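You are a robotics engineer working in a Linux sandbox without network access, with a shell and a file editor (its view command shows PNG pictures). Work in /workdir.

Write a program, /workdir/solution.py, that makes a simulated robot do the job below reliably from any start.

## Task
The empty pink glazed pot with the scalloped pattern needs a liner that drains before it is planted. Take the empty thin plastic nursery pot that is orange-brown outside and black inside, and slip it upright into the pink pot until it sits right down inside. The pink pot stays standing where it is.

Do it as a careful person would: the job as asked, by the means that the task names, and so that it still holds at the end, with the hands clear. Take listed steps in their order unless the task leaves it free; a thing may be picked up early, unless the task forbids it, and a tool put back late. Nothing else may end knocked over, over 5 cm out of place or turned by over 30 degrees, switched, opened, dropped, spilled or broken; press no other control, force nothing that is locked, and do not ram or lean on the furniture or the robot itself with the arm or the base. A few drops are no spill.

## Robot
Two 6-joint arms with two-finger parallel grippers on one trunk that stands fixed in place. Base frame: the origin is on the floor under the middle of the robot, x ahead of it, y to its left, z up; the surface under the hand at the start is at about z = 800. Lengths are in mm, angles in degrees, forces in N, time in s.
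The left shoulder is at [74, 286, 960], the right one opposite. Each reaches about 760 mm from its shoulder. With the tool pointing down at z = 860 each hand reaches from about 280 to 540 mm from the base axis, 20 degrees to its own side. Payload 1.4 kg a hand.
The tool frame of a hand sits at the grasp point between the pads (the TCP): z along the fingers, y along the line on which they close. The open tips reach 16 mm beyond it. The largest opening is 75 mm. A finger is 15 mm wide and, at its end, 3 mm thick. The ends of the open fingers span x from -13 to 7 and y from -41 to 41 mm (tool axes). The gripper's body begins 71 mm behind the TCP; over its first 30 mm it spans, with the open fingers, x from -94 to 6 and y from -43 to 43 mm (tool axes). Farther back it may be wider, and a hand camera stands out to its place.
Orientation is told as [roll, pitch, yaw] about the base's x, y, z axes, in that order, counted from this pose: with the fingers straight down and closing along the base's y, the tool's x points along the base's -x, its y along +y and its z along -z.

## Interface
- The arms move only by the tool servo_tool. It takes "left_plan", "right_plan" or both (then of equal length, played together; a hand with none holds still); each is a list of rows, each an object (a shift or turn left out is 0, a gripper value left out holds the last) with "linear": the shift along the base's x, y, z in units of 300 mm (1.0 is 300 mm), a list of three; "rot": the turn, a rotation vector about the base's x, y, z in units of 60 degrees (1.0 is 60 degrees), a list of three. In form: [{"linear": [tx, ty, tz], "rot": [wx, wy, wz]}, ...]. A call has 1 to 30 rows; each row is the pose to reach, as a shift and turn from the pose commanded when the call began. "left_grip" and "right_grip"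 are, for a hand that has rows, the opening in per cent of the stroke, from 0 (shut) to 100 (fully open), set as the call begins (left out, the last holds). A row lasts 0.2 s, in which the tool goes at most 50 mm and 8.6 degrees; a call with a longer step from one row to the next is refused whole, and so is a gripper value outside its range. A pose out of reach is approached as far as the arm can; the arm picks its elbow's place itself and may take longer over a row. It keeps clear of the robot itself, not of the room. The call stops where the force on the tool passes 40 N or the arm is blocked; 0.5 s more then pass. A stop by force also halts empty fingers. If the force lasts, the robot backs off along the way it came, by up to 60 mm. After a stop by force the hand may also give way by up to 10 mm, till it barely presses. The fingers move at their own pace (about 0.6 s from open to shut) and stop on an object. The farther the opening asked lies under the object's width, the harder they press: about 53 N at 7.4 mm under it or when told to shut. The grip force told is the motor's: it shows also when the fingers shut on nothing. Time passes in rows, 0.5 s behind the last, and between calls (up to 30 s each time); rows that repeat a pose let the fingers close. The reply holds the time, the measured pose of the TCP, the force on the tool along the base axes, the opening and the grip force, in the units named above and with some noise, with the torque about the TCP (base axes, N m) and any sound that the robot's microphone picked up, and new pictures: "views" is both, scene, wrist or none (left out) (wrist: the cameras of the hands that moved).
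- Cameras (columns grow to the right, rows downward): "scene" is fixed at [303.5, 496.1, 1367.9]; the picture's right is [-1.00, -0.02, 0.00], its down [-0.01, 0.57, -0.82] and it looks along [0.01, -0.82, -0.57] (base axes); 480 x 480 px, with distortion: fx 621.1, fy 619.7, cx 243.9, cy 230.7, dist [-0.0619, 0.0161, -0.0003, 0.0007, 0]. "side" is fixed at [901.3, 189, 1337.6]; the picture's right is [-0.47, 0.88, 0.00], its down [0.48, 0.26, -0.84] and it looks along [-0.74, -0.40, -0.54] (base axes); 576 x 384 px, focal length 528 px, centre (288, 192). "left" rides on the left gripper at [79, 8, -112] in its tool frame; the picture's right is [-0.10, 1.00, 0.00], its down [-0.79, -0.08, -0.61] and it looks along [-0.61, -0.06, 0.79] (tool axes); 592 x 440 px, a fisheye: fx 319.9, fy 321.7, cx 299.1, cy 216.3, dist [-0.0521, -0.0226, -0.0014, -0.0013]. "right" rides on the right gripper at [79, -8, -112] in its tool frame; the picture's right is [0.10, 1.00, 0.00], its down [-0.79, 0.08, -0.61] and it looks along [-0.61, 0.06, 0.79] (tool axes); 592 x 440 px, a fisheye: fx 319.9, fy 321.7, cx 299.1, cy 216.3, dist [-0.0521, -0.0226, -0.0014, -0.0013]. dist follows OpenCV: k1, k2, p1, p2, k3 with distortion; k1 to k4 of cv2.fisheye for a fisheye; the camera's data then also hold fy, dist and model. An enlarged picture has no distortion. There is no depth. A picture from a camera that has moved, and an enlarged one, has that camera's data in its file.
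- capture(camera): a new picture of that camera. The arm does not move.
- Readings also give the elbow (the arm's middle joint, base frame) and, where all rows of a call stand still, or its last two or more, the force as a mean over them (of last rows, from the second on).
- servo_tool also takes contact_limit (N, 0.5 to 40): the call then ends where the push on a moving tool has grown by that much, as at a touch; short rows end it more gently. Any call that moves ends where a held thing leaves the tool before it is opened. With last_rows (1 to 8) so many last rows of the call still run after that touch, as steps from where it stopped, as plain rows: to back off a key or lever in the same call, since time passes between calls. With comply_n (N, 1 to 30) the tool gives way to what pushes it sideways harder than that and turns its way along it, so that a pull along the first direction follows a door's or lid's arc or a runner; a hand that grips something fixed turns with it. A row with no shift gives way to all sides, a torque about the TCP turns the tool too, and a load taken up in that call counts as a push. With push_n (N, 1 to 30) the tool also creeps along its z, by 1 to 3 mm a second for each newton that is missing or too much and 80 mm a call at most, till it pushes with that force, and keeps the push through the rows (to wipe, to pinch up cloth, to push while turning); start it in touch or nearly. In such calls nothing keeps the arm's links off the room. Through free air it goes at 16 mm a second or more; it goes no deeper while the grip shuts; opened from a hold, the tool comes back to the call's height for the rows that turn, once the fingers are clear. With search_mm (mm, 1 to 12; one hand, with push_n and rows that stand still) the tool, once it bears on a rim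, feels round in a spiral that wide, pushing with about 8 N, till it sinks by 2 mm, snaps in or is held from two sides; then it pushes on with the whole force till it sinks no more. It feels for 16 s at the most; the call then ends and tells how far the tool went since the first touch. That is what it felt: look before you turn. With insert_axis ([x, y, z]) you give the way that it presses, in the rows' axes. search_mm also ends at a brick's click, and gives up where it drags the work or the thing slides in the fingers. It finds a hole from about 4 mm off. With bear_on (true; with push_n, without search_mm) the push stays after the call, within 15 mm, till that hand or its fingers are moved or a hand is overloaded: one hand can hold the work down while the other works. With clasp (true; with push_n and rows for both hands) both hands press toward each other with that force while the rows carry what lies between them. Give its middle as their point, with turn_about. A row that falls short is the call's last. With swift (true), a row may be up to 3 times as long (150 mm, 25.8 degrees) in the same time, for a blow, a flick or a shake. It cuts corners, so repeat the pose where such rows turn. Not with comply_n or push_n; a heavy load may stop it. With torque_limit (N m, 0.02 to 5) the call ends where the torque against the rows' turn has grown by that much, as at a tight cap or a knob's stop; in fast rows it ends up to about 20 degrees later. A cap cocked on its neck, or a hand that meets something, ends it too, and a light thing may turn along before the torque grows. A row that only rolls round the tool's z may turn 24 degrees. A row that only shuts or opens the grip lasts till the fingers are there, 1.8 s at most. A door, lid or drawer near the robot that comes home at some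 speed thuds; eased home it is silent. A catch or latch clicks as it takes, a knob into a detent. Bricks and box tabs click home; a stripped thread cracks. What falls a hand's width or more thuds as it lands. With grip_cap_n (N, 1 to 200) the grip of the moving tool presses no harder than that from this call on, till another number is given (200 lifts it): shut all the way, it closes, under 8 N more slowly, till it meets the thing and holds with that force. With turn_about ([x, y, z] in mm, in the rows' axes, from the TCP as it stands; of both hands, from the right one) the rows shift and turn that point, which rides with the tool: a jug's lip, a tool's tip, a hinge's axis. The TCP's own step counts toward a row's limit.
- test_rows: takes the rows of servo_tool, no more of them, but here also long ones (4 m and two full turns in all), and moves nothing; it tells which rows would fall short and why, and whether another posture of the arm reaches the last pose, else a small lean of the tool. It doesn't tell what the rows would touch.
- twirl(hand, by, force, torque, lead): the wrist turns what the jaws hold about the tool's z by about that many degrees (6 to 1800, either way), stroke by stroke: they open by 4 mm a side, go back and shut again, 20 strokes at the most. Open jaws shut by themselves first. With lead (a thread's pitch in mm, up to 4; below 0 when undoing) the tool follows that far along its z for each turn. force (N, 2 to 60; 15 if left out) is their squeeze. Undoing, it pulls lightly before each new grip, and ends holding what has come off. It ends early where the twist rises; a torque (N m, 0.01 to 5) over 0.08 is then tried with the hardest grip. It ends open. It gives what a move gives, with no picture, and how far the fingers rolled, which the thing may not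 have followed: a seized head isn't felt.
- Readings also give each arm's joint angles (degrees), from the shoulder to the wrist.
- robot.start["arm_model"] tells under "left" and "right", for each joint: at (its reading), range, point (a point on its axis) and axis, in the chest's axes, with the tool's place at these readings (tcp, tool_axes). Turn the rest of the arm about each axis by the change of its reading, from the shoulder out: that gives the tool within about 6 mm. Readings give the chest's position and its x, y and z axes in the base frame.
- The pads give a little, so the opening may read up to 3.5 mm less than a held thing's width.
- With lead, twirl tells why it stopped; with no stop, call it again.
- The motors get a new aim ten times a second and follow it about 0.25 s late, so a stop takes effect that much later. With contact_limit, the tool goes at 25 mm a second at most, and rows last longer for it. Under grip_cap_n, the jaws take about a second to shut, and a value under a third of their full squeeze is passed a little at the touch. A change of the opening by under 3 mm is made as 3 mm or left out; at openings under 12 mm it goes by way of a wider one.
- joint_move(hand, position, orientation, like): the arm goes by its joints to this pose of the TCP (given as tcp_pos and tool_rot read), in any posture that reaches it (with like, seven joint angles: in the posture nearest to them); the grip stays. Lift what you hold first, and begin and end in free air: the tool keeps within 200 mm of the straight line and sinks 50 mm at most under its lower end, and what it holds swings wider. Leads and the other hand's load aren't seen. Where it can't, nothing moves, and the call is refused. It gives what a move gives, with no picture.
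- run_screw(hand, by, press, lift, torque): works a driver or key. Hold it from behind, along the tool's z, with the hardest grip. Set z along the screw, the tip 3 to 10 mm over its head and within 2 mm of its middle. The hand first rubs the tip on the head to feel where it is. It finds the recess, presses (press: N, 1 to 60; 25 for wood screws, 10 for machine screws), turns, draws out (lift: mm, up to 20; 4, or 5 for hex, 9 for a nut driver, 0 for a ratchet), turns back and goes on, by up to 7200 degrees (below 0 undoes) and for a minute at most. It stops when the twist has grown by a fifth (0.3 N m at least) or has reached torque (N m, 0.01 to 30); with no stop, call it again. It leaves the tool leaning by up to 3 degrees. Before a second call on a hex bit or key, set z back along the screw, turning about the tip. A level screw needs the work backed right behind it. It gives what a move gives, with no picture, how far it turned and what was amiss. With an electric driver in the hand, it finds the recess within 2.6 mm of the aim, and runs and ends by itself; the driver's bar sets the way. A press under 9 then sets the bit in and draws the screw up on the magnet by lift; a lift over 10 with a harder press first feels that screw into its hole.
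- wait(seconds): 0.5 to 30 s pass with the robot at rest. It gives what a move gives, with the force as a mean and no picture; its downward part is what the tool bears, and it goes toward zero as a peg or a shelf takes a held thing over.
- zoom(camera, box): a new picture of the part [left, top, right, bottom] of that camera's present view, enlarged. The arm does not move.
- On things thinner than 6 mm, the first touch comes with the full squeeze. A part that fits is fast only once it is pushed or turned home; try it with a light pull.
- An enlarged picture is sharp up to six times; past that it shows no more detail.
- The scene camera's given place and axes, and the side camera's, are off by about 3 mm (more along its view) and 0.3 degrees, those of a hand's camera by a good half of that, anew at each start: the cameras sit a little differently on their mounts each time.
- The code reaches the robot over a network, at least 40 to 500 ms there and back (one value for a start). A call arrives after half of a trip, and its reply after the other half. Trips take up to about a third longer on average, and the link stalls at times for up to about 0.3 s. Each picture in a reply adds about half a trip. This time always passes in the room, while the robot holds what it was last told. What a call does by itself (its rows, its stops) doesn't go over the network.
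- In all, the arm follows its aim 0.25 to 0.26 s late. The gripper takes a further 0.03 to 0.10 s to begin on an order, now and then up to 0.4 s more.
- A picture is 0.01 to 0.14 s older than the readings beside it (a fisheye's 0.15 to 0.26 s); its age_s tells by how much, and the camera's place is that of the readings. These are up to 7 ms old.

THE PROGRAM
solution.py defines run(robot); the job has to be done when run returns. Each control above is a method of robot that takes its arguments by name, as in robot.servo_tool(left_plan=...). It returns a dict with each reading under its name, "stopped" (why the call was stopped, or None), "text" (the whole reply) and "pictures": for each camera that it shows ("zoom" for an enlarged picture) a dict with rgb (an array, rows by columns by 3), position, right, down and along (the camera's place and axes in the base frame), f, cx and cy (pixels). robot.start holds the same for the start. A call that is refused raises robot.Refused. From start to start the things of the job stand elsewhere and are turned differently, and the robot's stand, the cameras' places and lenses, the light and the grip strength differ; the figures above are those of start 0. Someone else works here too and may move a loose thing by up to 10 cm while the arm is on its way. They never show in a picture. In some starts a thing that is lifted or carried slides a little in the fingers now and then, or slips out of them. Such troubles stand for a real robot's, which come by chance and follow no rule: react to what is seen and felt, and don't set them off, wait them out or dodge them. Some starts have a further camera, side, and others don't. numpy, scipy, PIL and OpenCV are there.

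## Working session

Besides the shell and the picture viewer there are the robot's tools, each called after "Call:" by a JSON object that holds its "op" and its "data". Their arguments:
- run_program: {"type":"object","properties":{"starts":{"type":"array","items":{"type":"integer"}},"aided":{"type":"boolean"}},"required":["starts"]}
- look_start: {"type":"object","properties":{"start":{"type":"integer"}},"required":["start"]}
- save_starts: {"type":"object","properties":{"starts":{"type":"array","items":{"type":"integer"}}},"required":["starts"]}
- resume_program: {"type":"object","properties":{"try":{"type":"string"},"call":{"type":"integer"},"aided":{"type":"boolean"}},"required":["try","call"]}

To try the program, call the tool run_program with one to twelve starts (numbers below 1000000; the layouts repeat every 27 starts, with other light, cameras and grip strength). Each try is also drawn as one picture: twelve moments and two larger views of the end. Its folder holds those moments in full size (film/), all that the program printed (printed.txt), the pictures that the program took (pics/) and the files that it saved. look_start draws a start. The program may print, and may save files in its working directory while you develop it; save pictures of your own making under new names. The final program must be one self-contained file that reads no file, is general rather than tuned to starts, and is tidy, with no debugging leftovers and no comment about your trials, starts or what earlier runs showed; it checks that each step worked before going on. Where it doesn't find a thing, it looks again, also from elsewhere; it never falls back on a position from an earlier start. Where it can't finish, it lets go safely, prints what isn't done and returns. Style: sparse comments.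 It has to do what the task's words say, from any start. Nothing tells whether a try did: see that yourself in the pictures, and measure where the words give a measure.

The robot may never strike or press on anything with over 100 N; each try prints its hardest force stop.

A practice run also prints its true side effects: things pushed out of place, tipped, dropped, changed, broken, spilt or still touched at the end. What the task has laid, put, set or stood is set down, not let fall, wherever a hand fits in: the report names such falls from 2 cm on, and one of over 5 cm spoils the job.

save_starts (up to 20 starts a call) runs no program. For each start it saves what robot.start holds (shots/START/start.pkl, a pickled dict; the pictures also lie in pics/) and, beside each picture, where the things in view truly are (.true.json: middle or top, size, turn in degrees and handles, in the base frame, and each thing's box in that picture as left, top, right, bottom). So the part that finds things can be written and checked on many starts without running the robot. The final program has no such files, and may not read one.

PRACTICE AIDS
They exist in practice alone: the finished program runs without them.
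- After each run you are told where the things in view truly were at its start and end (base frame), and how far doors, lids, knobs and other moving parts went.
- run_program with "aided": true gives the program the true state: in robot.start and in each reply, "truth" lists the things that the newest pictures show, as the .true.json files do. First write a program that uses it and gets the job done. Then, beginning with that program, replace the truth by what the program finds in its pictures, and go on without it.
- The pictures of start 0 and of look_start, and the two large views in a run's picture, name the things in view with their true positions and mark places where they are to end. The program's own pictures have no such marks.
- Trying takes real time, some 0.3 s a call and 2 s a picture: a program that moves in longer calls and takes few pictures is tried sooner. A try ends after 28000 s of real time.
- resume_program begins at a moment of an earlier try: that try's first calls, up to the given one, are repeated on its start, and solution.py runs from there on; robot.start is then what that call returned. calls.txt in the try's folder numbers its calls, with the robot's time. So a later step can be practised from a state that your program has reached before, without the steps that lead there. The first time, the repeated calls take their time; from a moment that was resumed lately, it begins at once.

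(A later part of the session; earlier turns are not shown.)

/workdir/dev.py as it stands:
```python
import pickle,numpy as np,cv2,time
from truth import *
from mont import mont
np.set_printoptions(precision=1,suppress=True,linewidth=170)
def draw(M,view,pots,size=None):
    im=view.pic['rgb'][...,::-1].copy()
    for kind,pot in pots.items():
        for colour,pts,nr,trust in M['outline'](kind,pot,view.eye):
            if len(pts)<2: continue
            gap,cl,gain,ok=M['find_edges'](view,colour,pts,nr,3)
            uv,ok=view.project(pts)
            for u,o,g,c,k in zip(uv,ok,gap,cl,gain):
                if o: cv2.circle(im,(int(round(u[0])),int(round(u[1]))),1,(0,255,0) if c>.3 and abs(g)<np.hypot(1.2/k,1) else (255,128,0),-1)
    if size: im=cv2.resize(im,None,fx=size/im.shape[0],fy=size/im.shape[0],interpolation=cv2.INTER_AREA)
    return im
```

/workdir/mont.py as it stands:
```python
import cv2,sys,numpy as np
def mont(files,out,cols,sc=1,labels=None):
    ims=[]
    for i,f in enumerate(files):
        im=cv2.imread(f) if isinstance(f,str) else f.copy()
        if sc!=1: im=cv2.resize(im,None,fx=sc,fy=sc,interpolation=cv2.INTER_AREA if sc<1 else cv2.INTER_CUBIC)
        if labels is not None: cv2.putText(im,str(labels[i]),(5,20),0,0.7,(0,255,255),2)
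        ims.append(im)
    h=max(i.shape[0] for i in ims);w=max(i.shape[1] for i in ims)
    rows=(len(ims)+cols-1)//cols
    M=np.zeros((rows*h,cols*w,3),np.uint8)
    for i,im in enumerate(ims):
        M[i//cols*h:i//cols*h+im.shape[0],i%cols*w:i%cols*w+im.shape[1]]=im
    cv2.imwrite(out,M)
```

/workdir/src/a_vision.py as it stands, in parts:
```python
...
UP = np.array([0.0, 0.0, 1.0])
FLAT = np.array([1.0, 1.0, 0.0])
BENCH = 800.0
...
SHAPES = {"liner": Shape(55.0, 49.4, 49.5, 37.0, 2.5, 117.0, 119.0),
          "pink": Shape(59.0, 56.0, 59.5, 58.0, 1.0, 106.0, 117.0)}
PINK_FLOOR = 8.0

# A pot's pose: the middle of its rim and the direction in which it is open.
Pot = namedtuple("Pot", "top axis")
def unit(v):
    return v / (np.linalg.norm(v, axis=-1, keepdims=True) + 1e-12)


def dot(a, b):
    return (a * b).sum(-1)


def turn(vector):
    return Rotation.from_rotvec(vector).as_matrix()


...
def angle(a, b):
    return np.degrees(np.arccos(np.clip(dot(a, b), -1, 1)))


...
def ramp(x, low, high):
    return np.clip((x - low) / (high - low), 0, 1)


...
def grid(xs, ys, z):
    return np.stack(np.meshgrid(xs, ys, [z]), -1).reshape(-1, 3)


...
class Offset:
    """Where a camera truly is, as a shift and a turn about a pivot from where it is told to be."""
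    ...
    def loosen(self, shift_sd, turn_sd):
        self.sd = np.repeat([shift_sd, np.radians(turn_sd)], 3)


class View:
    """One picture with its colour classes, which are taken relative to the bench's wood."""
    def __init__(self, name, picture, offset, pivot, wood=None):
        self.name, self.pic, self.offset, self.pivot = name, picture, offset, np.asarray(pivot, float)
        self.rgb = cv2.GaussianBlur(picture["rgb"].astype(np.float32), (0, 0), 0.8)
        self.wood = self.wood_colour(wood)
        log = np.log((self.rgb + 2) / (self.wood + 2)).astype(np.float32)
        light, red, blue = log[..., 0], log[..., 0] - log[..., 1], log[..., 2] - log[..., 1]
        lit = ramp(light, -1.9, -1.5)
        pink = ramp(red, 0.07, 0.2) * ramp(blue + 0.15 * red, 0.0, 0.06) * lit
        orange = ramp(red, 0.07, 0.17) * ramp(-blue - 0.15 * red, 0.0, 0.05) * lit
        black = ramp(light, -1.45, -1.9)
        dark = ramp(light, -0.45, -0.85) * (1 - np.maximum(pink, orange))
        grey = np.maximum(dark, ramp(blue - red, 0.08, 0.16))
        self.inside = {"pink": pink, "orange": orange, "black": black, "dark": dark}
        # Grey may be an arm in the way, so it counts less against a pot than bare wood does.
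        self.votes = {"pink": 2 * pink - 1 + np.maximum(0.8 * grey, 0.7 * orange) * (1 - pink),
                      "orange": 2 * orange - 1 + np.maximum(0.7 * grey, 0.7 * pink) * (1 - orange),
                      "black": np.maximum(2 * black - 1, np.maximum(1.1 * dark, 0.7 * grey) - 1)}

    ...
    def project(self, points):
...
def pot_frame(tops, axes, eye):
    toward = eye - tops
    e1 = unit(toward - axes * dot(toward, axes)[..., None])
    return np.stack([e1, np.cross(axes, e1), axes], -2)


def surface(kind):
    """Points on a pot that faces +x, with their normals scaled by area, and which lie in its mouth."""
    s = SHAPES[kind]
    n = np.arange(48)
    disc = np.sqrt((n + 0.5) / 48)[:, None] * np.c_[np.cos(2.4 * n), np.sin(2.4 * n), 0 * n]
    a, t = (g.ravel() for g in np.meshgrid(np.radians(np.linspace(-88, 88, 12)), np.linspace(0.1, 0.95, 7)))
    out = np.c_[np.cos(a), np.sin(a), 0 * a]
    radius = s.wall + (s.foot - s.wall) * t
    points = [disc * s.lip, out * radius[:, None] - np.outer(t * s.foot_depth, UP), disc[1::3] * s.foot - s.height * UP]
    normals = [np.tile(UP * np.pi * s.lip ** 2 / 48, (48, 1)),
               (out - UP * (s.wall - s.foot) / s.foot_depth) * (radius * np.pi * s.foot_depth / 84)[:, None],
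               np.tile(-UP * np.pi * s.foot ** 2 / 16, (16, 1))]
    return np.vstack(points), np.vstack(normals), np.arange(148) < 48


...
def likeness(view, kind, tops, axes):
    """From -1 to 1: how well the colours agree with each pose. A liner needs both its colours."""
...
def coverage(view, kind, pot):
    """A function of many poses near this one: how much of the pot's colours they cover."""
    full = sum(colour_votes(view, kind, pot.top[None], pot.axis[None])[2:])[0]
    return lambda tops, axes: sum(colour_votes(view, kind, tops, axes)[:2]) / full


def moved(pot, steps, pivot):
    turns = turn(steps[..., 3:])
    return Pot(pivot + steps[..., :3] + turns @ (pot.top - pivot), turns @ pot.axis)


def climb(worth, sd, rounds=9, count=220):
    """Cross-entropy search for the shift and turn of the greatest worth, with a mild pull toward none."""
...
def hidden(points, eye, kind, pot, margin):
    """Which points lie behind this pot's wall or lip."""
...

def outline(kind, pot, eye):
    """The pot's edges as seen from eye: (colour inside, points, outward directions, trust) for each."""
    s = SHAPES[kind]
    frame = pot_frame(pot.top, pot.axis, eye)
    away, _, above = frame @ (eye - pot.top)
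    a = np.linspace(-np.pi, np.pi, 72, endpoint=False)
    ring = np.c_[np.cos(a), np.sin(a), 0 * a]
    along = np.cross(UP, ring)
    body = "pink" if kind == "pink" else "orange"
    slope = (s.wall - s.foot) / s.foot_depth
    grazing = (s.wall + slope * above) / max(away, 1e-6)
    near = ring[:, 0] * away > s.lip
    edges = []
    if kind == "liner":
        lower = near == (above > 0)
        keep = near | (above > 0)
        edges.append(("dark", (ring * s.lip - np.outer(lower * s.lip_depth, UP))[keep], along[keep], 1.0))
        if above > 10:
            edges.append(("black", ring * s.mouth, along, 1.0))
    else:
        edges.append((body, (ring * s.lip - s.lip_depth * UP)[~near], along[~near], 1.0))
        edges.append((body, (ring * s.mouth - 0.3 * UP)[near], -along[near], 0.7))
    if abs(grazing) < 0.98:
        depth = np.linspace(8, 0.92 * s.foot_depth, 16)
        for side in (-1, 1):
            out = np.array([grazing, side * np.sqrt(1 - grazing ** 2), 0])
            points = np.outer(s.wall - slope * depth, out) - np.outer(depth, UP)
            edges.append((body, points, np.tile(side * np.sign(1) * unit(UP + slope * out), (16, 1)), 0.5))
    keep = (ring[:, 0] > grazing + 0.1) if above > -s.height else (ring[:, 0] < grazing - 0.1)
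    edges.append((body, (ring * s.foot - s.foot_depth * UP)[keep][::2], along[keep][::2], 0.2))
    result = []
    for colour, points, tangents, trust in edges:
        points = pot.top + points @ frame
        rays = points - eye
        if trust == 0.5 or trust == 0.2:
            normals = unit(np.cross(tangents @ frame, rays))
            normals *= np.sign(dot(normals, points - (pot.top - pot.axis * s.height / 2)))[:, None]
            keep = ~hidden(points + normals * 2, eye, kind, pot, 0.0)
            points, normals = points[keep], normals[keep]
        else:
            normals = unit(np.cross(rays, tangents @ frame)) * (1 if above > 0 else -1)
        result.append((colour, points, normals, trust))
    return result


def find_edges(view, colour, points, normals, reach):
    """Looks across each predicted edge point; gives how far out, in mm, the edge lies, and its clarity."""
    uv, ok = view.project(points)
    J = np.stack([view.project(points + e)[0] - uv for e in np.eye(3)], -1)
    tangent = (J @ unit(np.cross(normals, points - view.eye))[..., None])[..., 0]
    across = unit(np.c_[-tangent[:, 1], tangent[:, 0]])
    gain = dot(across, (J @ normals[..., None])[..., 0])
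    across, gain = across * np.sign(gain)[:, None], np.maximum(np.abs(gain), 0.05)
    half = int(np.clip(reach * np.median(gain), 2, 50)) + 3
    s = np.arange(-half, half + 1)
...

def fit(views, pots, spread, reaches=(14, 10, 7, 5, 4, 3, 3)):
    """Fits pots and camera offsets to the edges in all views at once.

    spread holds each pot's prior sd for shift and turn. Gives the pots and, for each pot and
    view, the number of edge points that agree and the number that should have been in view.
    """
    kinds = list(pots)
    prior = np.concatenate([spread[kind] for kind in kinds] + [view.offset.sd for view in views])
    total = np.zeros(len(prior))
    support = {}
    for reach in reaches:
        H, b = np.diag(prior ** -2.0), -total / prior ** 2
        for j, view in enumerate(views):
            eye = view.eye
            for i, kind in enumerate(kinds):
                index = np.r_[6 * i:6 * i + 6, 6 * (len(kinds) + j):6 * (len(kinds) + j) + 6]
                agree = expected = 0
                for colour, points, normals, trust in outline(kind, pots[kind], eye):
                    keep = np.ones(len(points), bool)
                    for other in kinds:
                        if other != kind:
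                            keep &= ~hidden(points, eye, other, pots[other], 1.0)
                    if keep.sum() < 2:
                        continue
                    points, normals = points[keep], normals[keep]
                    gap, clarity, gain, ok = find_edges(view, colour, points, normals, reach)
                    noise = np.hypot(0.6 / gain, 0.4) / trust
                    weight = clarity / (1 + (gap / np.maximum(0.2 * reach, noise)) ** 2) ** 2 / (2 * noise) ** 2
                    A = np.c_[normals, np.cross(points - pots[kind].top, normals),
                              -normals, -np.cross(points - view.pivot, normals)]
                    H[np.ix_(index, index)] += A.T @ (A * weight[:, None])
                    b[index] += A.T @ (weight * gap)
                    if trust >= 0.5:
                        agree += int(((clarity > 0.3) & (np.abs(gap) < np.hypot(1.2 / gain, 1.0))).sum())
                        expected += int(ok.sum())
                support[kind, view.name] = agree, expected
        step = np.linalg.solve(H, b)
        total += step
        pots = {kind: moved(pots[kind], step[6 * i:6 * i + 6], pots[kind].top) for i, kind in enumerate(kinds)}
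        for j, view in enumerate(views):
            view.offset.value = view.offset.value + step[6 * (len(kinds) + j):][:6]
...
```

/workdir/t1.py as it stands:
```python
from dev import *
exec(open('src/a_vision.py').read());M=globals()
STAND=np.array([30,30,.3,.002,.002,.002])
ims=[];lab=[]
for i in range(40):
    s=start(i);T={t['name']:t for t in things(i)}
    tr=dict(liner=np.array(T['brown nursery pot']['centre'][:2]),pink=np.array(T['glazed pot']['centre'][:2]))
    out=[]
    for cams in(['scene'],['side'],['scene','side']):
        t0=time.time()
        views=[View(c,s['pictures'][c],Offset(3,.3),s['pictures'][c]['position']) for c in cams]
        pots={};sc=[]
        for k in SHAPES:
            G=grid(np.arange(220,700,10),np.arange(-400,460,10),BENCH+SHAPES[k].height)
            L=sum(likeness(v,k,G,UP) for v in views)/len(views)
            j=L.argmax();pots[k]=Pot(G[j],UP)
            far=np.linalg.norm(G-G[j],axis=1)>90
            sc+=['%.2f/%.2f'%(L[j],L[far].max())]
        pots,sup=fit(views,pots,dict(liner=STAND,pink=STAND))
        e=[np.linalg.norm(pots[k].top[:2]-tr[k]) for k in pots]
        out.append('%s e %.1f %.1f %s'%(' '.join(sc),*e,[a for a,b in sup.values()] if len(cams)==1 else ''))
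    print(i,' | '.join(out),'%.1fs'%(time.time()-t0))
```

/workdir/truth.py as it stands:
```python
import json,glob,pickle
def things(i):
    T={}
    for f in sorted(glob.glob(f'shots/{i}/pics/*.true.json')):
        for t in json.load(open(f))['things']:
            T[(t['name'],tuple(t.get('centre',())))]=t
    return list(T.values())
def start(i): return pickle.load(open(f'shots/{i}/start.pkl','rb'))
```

View /workdir/v/a.png

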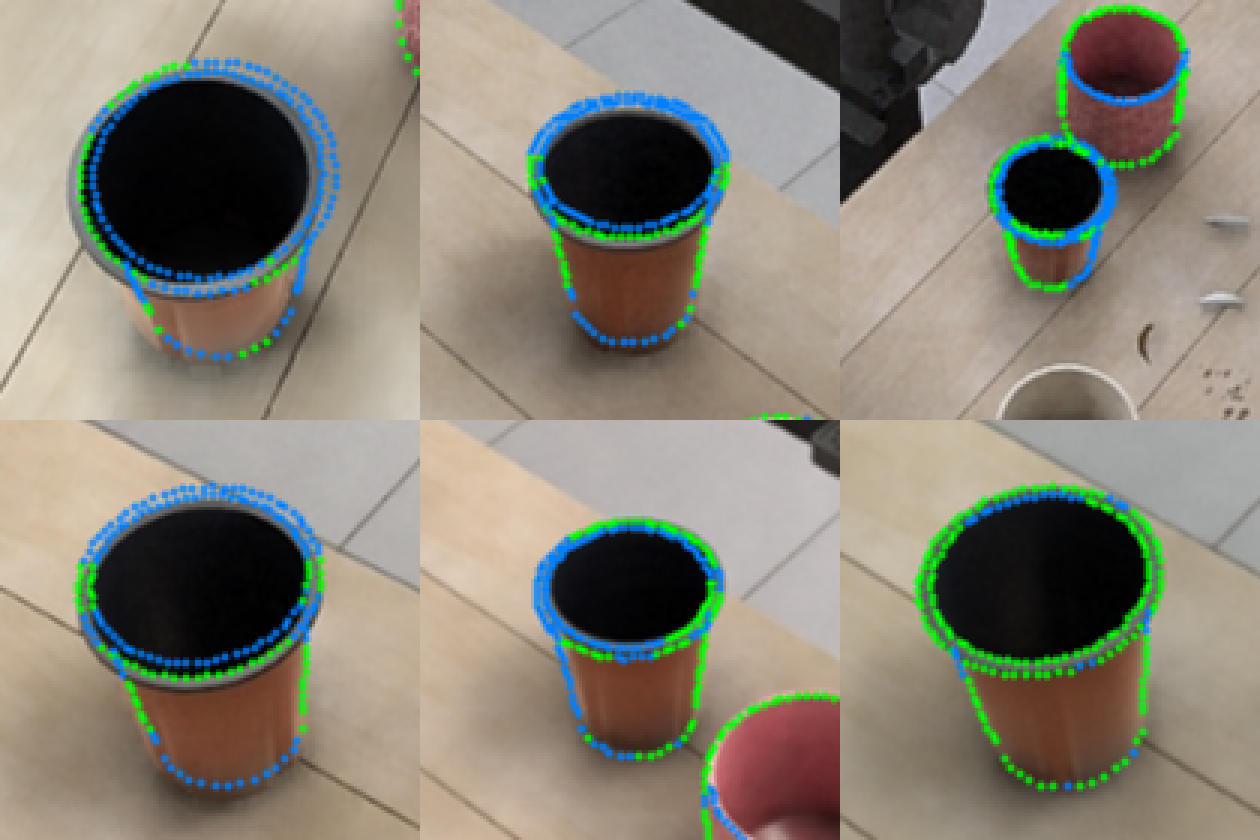

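```bash
cd /workdir; python3 - <<'E'
s=open('src/a_vision.py').read()
a=s.index('def outline');b=s.index('def fit(')
new='''def outline(kind, pot, eye):
    """The pot's edges as seen from eye: (name, points, normals pointing off the edge's own colour) for each."""
    s = SHAPES[kind]
    frame = pot_frame(pot.top, pot.axis, eye)
    camera = frame @ (eye - pot.top)
    away, above = max(camera[0], 1e-6), camera[2]
    a = np.linspace(-np.pi, np.pi, 72, endpoint=False)
    ring = np.c_[np.cos(a), np.sin(a), 0 * a]
    slope = (s.wall - s.foot) / s.foot_depth
    grazing = (s.wall + slope * above) / away
    near = ring[:, 0] * away > s.lip

    def circle(radius, depth, keep, sign):
        points = ring * radius - np.outer(depth + 0 * a, UP)
        normals = unit(np.cross(points - camera, np.cross(UP, ring))) * sign
        return points[keep], normals[keep]

    sign = 1 if above > 0 else -1
    if kind == "liner":
        edges = {"lip": circle(s.lip, s.lip_depth * (near == (above > 0)), near | (above > 0), sign),
                 "mouth": circle(s.mouth, 0, np.full(72, above > 10), 1)}
    else:
        edges = {"far rim": circle(s.lip, s.lip_depth, ~near, sign), "near rim": circle(s.mouth, 0.3, near, -sign)}
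    sign = 1 if above > -s.height else -1
    edges["foot"] = circle(s.foot, s.foot_depth, (sign * (ring[:, 0] - grazing) > 0.1) & (np.arange(72) % 2 == 0), sign)
    if abs(grazing) < 0.98:
        depth = np.tile(np.linspace(8, 0.92 * s.foot_depth, 16), 2)
        out = np.c_[np.full(32, grazing), np.repeat([-1, 1], 16) * np.sqrt(1 - grazing ** 2), np.zeros(32)]
        edges["wall"] = out * (s.wall - slope * depth)[:, None] - np.outer(depth, UP), unit(out - slope * UP)
    result = []
    for name, (points, normals) in edges.items():
        points, normals = pot.top + points @ frame, normals @ frame
        if name in ("foot", "wall"):
            keep = ~hidden(points + normals * 2, eye, kind, pot, 0.0)
            points, normals = points[keep], normals[keep]
        result.append((name, points, normals))
    return result


def find_edges(view, kind, name, points, normals, reach):
    """Looks across each predicted edge point. Gives how far out the edge lies (mm), how clear it is,
    the picture's scale there (px/mm) and whether the point is in the picture."""
    uv, ok = view.project(points)
    tangent = unit(view.project(points + unit(np.cross(normals, points - view.eye)))[0] - uv)
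    across = np.c_[-tangent[:, 1], tangent[:, 0]]
    scale = dot(across, view.project(points + normals)[0] - uv)
    across, scale = across * np.sign(scale)[:, None], np.maximum(np.abs(scale), 0.05)
    half = int(np.clip(reach * np.median(scale), 2, 50)) + 3
    s = np.arange(-half, half + 1)
    lines = (uv[:, None, None] + s[:, None] * across[:, None, None]
             + np.array([-2, 0, 2])[:, None, None] * tangent[:, None, None]).reshape(-1, len(s), 2).astype(np.float32)

    def sample(image):
        values = cv2.remap(image, lines, None, cv2.INTER_LINEAR, borderMode=cv2.BORDER_REPLICATE)
        return values.reshape(len(points), 3, len(s), -1).mean(1)

    rgb = sample(view.rgb) / view.wood
    change = rgb[:, 2:] - rgb[:, :-2]
    if name in ("mouth", "lip"):
        slope = np.maximum(change.mean(-1), 0)
        before, after = rgb[:, 1:-5].mean(-1) + 0.04, rgb[:, 5:-1].mean(-1) + 0.04
        plain = 1 - sample(view.inside["coloured"])[:, 1:-5, 0]
        if name == "mouth":
            gate = ramp(before, 0.4, 0.22) * ramp(after / before, 1.1, 1.4) * plain
            merit = np.maximum(np.log(after / before), 0) / np.sqrt(after)
        else:
            gate = ramp(before, 0.9, 0.6) * ramp(after, 0.3, 0.45) * plain
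            merit = np.maximum(after - before, 0)
    else:
        slope = np.linalg.norm(change - 0.7 * change.mean(-1, keepdims=True), axis=-1)
        inside = sample(view.inside["pink" if kind == "pink" else "orange"])[..., 0]
        gate = np.maximum(inside[:, :-6], inside[:, 1:-5]) * (1 - np.minimum(inside[:, 5:-1], inside[:, 6:]))
        merit = np.sqrt(slope[:, 2:-2])
    mid, left, right = slope[:, 2:-2], slope[:, 1:-3], slope[:, 3:-1]
    clarity = gate * ramp(mid, 0.012, 0.035) * ((mid >= left) & (mid > right))
    k = np.argmax(clarity * merit * np.exp(-(s[3:-3] / half) ** 2), axis=1)
    i = np.arange(len(points))
    fine = 0.5 * (right - left)[i, k] / np.maximum((2 * mid - left - right)[i, k], 1e-6)
    return (s[3:-3][k] + np.clip(fine, -0.5, 0.5)) / scale, clarity[i, k] * ok, scale, ok


'''
s=s[:a]+new+s[b:]
s=s.replace('''self.inside = {"pink": pink, "orange": orange, "black": black, "dark": dark}''','''self.inside = {"pink": pink, "orange": orange, "coloured": ramp(red, 0.2, 0.35) * lit}''')
s=s.replace('for colour, points, normals, trust in outline(kind, pots[kind], eye):','for name, points, normals in outline(kind, pots[kind], eye):')
s=s.replace('find_edges(view, colour, points, normals, reach)\n                    noise = np.hypot(0.6 / gain, 0.4) / trust','''find_edges(view, kind, name, points, normals, reach)
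                    trust = 0.25 if name == "lip" and reach > 4 else TRUST[name]
                    noise = np.hypot(0.6 / gain, 0.4)''')
s=s.replace('/ (2 * noise) ** 2','* (trust / 2 / noise) ** 2').replace('if trust >= 0.5:','if name != "foot":').replace('gain','scale')
s=s.replace('PINK_FLOOR = 8.0\n','PINK_FLOOR = 8.0\nTRUST = {"mouth": 1.0, "lip": 1.0, "far rim": 1.0, "near rim": 0.7, "wall": 0.6, "foot": 0.25}\n')
s=s.replace('points = [disc * s.lip,','points = [disc * s.mouth,').replace('np.pi * s.lip ** 2 / 48','np.pi * s.mouth ** 2 / 48')
s=s.replace('reaches=(14, 10, 7, 5, 4, 3, 3)','reaches=(18, 14, 10, 7, 5, 4, 3, 2.5, 2.5)').replace('np.maximum(0.2 * reach, noise)','np.maximum(0.35 * reach, noise)')
open('src/a_vision.py','w').write(s)
d=open('dev.py').read()
d=d.replace("for colour,pts,nr,trust in","for colour,pts,nr in").replace("(view,colour,pts","(view,kind,colour,pts")
open('dev.py','w').write(d)
E
python3 t1.py | sed 's/[-0-9.]*\/[-0-9.]* //g' | paste - - | cut -c1-200
cat > t3.py <<'E'
from dev import *
import sys
exec(open('src/a_vision.py').read());M=globals()
STAND=np.array([30,30,.3,.002,.002,.002]);FREE=np.array([20,20,20,.2,.2,.2])
DOWN=np.diag([-1.,1.,-1.])
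def tool(r,h): return np.array(r[h+'_tcp_pos']),Rotation.from_euler('xyz',r[h+'_tool_rot'],degrees=True).as_matrix()@DOWN
res={}
for i in map(int,sys.argv[1:]):
    s=start(i);L=pickle.load(open(f'runs/004_start{i}/log.pkl','rb'))
    off={c:Offset(3,.3) for c in('scene','side')};off['left']=Offset(12,4)
    views=[View(c,s['pictures'][c],off[c],s['pictures'][c]['position']) for c in('scene','side')]
    wood={v.name:v.wood for v in views};wood['left']=View('left',s['pictures']['left'],off['left'],[0,0,0]).wood
    pots={}
    for k in SHAPES:
        G=grid(np.arange(220,700,10),np.arange(-400,460,10),BENCH+SHAPES[k].height)
        pots[k]=Pot(G[sum(likeness(v,k,G,UP) for v in views).argmax()],UP)
    pots,sup=fit(views,pots,dict(liner=STAND,pink=STAND))
    for c in('scene','side'): off[c].loosen(1,.05)
    ims=[];lab=[];inhand=None
    for tag,h,r,rs,T in L[:-1]:
        t0=time.time()
        p,R=tool(rs[h],h)
        views=[View(c,x['pictures'].get('zoom') or x['pictures'][c],off[c],p if c==h else x['pictures']['zoom']['position'],wood[c]) for c,x in rs.items()]
        w=views[0]
        def true(): return p+off[h].value[:3],turn(off[h].value[3:])@R
        if inhand is not None:
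            q,Q=true();pots['liner']=Pot(q+Q@inhand.top,Q@inhand.axis)
        pot=pots['liner'];cov=coverage(w,'liner',pot)
        if tag=='hover':
            st=climb(lambda st:cov(*moved(pot,st,p)),np.array([12,12,12,.06,.06,.06]));off[h].value=off[h].value-st
        elif tag!='down':
            st=climb(lambda st:cov(*moved(pot,st,p)),np.array([8,8,8,.17,.17,.17]));pots['liner']=moved(pot,st,p)
        c0=pots['liner']
        pots,sup=fit(views,pots,dict(liner=STAND if tag in('hover','down') else FREE,pink=STAND*[.1,.1,1,1,1,1]))
        off[h].loosen(4,1.5)
        q,Q=true();pot=pots['liner']
        if tag!='hover': inhand=Pot(Q.T@(pot.top-q),Q.T@pot.axis)
        if tag=='down': inhand=None
        tl=T['brown nursery pot'];tp=T['glazed pot']
        e=pot.top-pot.axis*59.5-pots['pink'].top*FLAT-(np.array(tl['centre'])-np.array(tp['centre'])*FLAT)
        print(i,tag,'e',e,'tilt %.0f/%d'%(angle(pot.axis,UP),tl['tilt']),'E',off[h].value*[1,1,1,57.3,57.3,57.3],'cem %.0f %.0f'%(np.linalg.norm(c0.top-pot.top),angle(c0.axis,pot.axis)),' '.join('%d'%a for a,b in sup.values()),'lk %.2f'%likeness(w,'liner',pot.top[None],pot.axis)[0])
        res[i,tag]=[draw(M,v,pots,400) for v in views]
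pickle.dump(res,open('v/res.pkl','wb'))
E
python3 t3.py 1 6 13 12 15
```

```text
0 e 10.1 9.4 [129, 59] | e 4.7 3.1 [142, 71] | e 7.5 6.5  0.4s	1 e 8.4 4.9 [65, 60] | e 3.3 3.8 [148, 63] | e 5.3 5.6  0.5s
2 e 8.7 6.3 [134, 62] | e 5.1 2.7 [133, 50] | e 4.1 2.6  0.4s	3 e 5.8 4.2 [157, 67] | e 4.7 0.9 [94, 62] | e 5.8 3.3  0.4s
4 e 3.1 3.1 [112, 59] | e 4.7 0.9 [147, 65] | e 2.0 5.1  0.4s	5 e 4.2 1.9 [137, 61] | e 4.3 5.4 [123, 62] | e 2.8 1.2  0.4s
6 e 3.3 3.6 [130, 70] | e 4.1 0.9 [124, 62] | e 4.1 2.7  0.4s	7 e 4.5 3.3 [104, 72] | e 5.1 3.5 [138, 82] | e 4.3 1.6  0.4s
8 e 9.5 4.6 [134, 66] | e 5.0 4.4 [144, 63] | e 5.0 1.8  0.4s	9 e 10.3 9.1 [133, 67] | e 11.3 8.4 [78, 63] | e 8.8 7.5  0.4s
10 e 11.1 6.4 [115, 62] | e 3.5 2.2 [150, 67] | e 3.4 5.4  0.4s	11 e 5.6 6.9 [148, 84] | e 3.5 3.4 [144, 61] | e 0.9 2.7  0.4s
12 e 1.4 2.2 [139, 66] | e 2.0 3.7 [145, 63] | e 0.5 1.1  0.4s	13 e 0.9 1.9 [139, 64] | e 9.0 8.2 [141, 63] | e 5.6 5.1  0.4s
14 e 3.2 10.1 [135, 58] | e 3.1 2.3 [119, 65] | e 4.6 2.6  0.4s	15 e 6.4 4.2 [95, 62] | e 3.8 2.6 [140, 58] | e 4.3 3.4  0.4s
16 e 6.7 7.0 [158, 64] | e 3.9 2.3 [145, 65] | e 3.4 3.6  0.4s	17 e 5.1 4.0 [153, 74] | e 2.4 6.1 [103, 62] | e 3.5 2.4  0.4s
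18 e 7.0 1.5 [142, 62] | e 1.8 3.5 [131, 51] | e 8.0 7.0  0.4s	19 e 7.9 7.9 [144, 65] | e 4.0 1.5 [137, 64] | e 4.5 4.8  0.5s
20 e 4.5 2.9 [133, 59] | e 8.1 4.1 [134, 63] | e 5.6 5.8  0.4s	21 e 5.4 5.8 [153, 64] | e 0.8 3.3 [123, 60] | e 3.3 2.2  0.4s
22 e 5.1 3.0 [153, 66] | e 1.4 1.8 [93, 62] | e 4.3 2.5  0.4s	23 e 11.3 11.9 [119, 60] | e 2.0 3.2 [122, 58] | e 6.3 8.1  0.4s
24 e 4.0 3.0 [158, 65] | e 5.1 2.8 [140, 71] | e 2.5 2.3  0.4s	25 e 4.5 1.9 [103, 69] | e 3.9 1.5 [141, 86] | e 4.5 3.0  0.4s
26 e 0.2 4.2 [152, 72] | e 7.2 6.6 [139, 80] | e 3.5 2.5  0.4s	27 e 4.6 7.9 [151, 76] | e 9.1 6.6 [88, 64] | e 2.8 6.2  0.4s
28 e 1.8 2.2 [152, 75] | e 3.3 5.5 [101, 54] | e 2.2 1.2  0.4s	29 e 4.3 1.8 [159, 65] | e 1.0 3.5 [101, 62] | e 4.1 1.7  0.4s
30 e 2.3 1.6 [154, 86] | e 2.3 5.4 [128, 60] | e 2.9 5.2  0.4s	31 e 4.8 9.8 [117, 62] | e 6.6 6.9 [141, 61] | e 3.5 1.4  0.4s
32 e 5.8 5.1 [138, 76] | e 7.9 6.1 [99, 61] | e 5.8 4.4  0.4s	33 e 4.5 3.0 [139, 61] | e 5.9 3.7 [147, 63] | e 4.1 5.0  0.4s
34 e 3.0 4.1 [140, 83] | e 3.8 1.1 [107, 61] | e 1.2 1.6  0.4s	35 e 14.9 18.7 [128, 57] | e 5.6 3.3 [125, 64] | e 6.0 5.5  0.4s
36 e 1.6 3.1 [132, 66] | e 4.3 1.2 [111, 61] | e 4.1 4.3  0.4s	37 e 2.1 1.4 [151, 84] | e 2.9 2.6 [136, 81] | e 1.7 2.0  0.4s
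38 e 1.0 6.1 [112, 59] | e 5.6 3.6 [141, 74] | e 2.5 0.6  0.4s	39 e 3.1 4.5 [164, 65] | e 3.9 2.8 [142, 49] | e 2.5 3.7  0.4sTraceback (most recent call last):
  File "/workdir/t3.py", line 22, in <module>
    p,R=tool(rs[h],h)
        ~~~~^^^^^^^^^
  File "/workdir/t3.py", line 6, in tool
    def tool(r,h): return np.array(r[h+'_tcp_pos']),Rotation.from_euler('xyz',r[h+'_tool_rot'],degrees=True).as_matrix()@DOWN
                                   ~^^^^^^^^^^^^^^
KeyError: 'left_tcp_pos'
```

```bash
cd /workdir; sed -i 's/p,R=tool(rs\[h\],h)/p,R=tool(r,h)/' t3.py; python3 t3.py 1 6 13 12 15; python3 -c "
import pickle
L=pickle.load(open('runs/004_start1/log.pkl','rb'));print([k for k in L[0][3]['left']], L[0][3]['left']['text'])"
```

```text
1 hover e [ 0.5 -0.1  0.5] tilt 0/0 E [-4.6  6.8 -8.2  2.4  2.   1. ] cem 0 0 144 30 89 38 144 25 lk 0.78
1 down e [-0.1 -0.7  0.5] tilt 0/0 E [-5.   7.3 -8.5  2.5  2.1  1.2] cem 1 0 128 26 lk 0.85
1 shut e [1.2 5.9 3.2] tilt 2/3 E [-4.8  7.  -8.3  2.3  2.1  1.1] cem 6 2 104 25 lk 0.74
1 lift e [0.9 0.8 1.3] tilt 0/0 E [-4.8  5.9 -8.3  2.2  2.4  0.9] cem 1 1 109 28 65 27 127 47 lk 0.87
1 high e [2.6 1.2 1. ] tilt 1/1 E [-5.4  1.6 -7.5  1.9  2.5  1.2] cem 6 1 92 35 74 70 127 34 lk 0.82
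1 over e [-0.4  2.5  0.2] tilt 0/0 E [-6.8  0.6 -7.   0.7  2.9  1.1] cem 3 2 118 29 29 51 145 48 lk 0.80
1 half e [ 0.1 -0.3  0.2] tilt 0/0 E [-6.7 -0.2 -6.6  0.7  2.7  1.2] cem 6 3 107 40 22 43 138 46 lk 0.69
1 in e [ 0.3  0.4 -0.2] tilt 0/0 E [-7.5  0.4 -6.4  0.5  2.6  1.1] cem 5 1 94 51 18 33 104 54 lk 0.42
6 hover e [0.2 0.9 0.5] tilt 0/0 E [-3.   4.3  5.  -1.4 -0.4 -0.9] cem 1 0 134 0 110 13 154 0 lk 0.70
6 down e [0.4 0.7 0.5] tilt 0/0 E [-3.   4.3  4.8 -1.6 -0.4 -0.9] cem 0 0 129 0 lk 0.87
6 shut e [ 0.1  0.9 -0.3] tilt 0/0 E [-2.9  4.2  4.8 -1.5 -0.4 -0.9] cem 2 3 121 0 lk 0.85
6 lift e [-0.   0.7 -0.7] tilt 1/1 E [-4.   3.9  4.3 -1.4 -0.3 -1. ] cem 2 2 123 0 62 7 135 14 lk 0.86
6 high e [-0.   1.8 -0.6] tilt 11/11 E [-4.3  4.7  5.9 -1.7 -0.2 -0.2] cem 9 1 121 9 69 73 141 14 lk 0.74
6 over e [-0.4  0.7  1. ] tilt 11/11 E [-4.3  3.8  7.5 -1.4 -1.3  0. ] cem 3 2 125 7 99 45 136 50 lk 0.80
6 half e [-0.4 -0.1  1.2] tilt 11/11 E [-4.5  3.6  7.7 -1.3 -1.3  0.2] cem 3 1 121 9 96 46 136 46 lk 0.80
6 in e [-0.3  0.1  1.1] tilt 11/10 E [-4.7  3.7  7.7 -1.4 -1.4  0.3] cem 4 1 120 11 97 46 138 48 lk 0.79
13 hover e [-1.6  0.4  0.5] tilt 0/0 E [-2.   5.2  0.5  0.2 -0.5  2. ] cem 1 0 136 24 163 38 153 72 lk 0.61
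13 down e [-0.2  1.   0.5] tilt 0/0 E [-2.   4.9  0.2  0.1 -0.6  1.9] cem 2 0 125 16 lk 0.75
13 shut e [-0.   1.3  0. ] tilt 2/2 E [-1.9  5.   0.3 -0.  -0.7  1.9] cem 2 2 122 15 lk 0.73
13 lift e [-1.5  0.7 -0. ] tilt 16/16 E [-2.3  4.8 -0.1  0.1 -0.6  1.9] cem 2 1 123 21 141 45 120 76 lk 0.83
13 high e [-1.6 -0.2  1.3] tilt 16/16 E [-3.1  1.8  2.1 -0.2 -0.7  2. ] cem 4 0 119 19 97 81 106 76 lk 0.79
13 over e [-0.9 -0.6  2.3] tilt 16/16 E [-1.   2.5  3.4 -0.1 -0.8  1.8] cem 3 1 124 5 97 55 84 48 lk 0.84
13 half e [-0.8 -0.5  2.3] tilt 16/16 E [-0.8  4.   4.3 -0.2 -0.9  1.8] cem 1 0 121 5 99 52 92 48 lk 0.84
13 in e [-1.  -0.6  2.1] tilt 16/16 E [-0.9  3.6  4.3 -0.3 -0.9  1.8] cem 1 0 122 3 102 52 89 47 lk 0.84
12 hover e [-0.3  0.7  0.5] tilt 0/0 E [  6.   13.3 -11.9   4.2   2.8  -0.7] cem 0 0 138 0 128 17 103 58 lk 0.85
12 down e [-0.6  0.2  0.5] tilt 0/0 E [  5.7  13.3 -12.8   4.    2.9  -0.6] cem 1 0 120 5 lk 0.85
12 shut e [-1.2 -0.1 -0.6] tilt 2/2 E [  5.8  13.3 -12.8   4.1   2.9  -0.6] cem 5 1 114 5 lk 0.84
12 lift e [-0.   1.6  0.6] tilt 1/2 E [  6.8  13.4 -11.9   4.    2.6  -0.6] cem 2 1 111 0 101 30 79 43 lk 0.86
12 high e [0.1 0.2 1.1] tilt 1/1 E [  4.7  11.4 -11.1   3.7   3.   -0.6] cem 3 0 115 0 117 60 74 66 lk 0.88
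12 over e [-0.2 -0.9  1.1] tilt 1/2 E [  2.1   7.  -10.6   2.5   3.8  -0.5] cem 4 3 124 29 106 51 71 50 lk 0.84
12 half e [ 0.6 -0.4  1.4] tilt 1/1 E [  2.4   7.  -10.4   2.4   3.9  -0.3] cem 1 2 119 41 89 59 53 44 lk 0.75
12 in e [0.6 0.1 0.7] tilt 2/2 E [  2.4   6.7 -11.3   2.2   3.9  -0.3] cem 8 1 108 57 100 63 49 52 lk 0.43
15 hover e [ 0.7 -0.3  0.5] tilt 0/0 E [ 0.1 10.2 -4.6 -1.5  2.   2.4] cem 0 0 146 0 106 16 153 24 lk 0.73
15 down e [ 0.3 -1.3  0.5] tilt 0/0 E [ 0.1 10.2 -5.7 -1.5  2.1  2.4] cem 1 0 137 0 lk 0.86
15 shut e [ 0.6 -1.3  0. ] tilt 2/2 E [ 0.  10.2 -5.6 -1.5  2.1  2.4] cem 1 1 122 0 lk 0.83
15 lift e [ 0.7  0.4 -0.1] tilt 2/2 E [ 0.2 10.2 -5.  -1.4  1.9  2.4] cem 3 2 127 0 52 17 143 16 lk 0.84
15 high e [ 0.9 -0.3  1.7] tilt 2/2 E [-1.8  7.2 -3.2 -1.9  2.1  2. ] cem 4 2 114 17 68 34 138 75 lk 0.81
15 over e [-0.9 -0.2  0.1] tilt 4/4 E [-1.8  5.9 -2.3 -2.3  1.   1.8] cem 2 3 119 25 86 46 122 47 lk 0.78
15 half e [-0.5 -0.   0.3] tilt 4/4 E [-1.5  6.2 -2.3 -2.3  0.7  1.8] cem 4 5 120 28 86 49 122 43 lk 0.77
15 in e [-0.6 -0.6  0.6] tilt 4/4 E [-1.8  6.2 -2.4 -2.3  0.7  1.9] cem 4 5 120 30 88 46 119 44 lk 0.76
['stopped', 'text', 'taken', 'truth', 'pictures'] taken
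```

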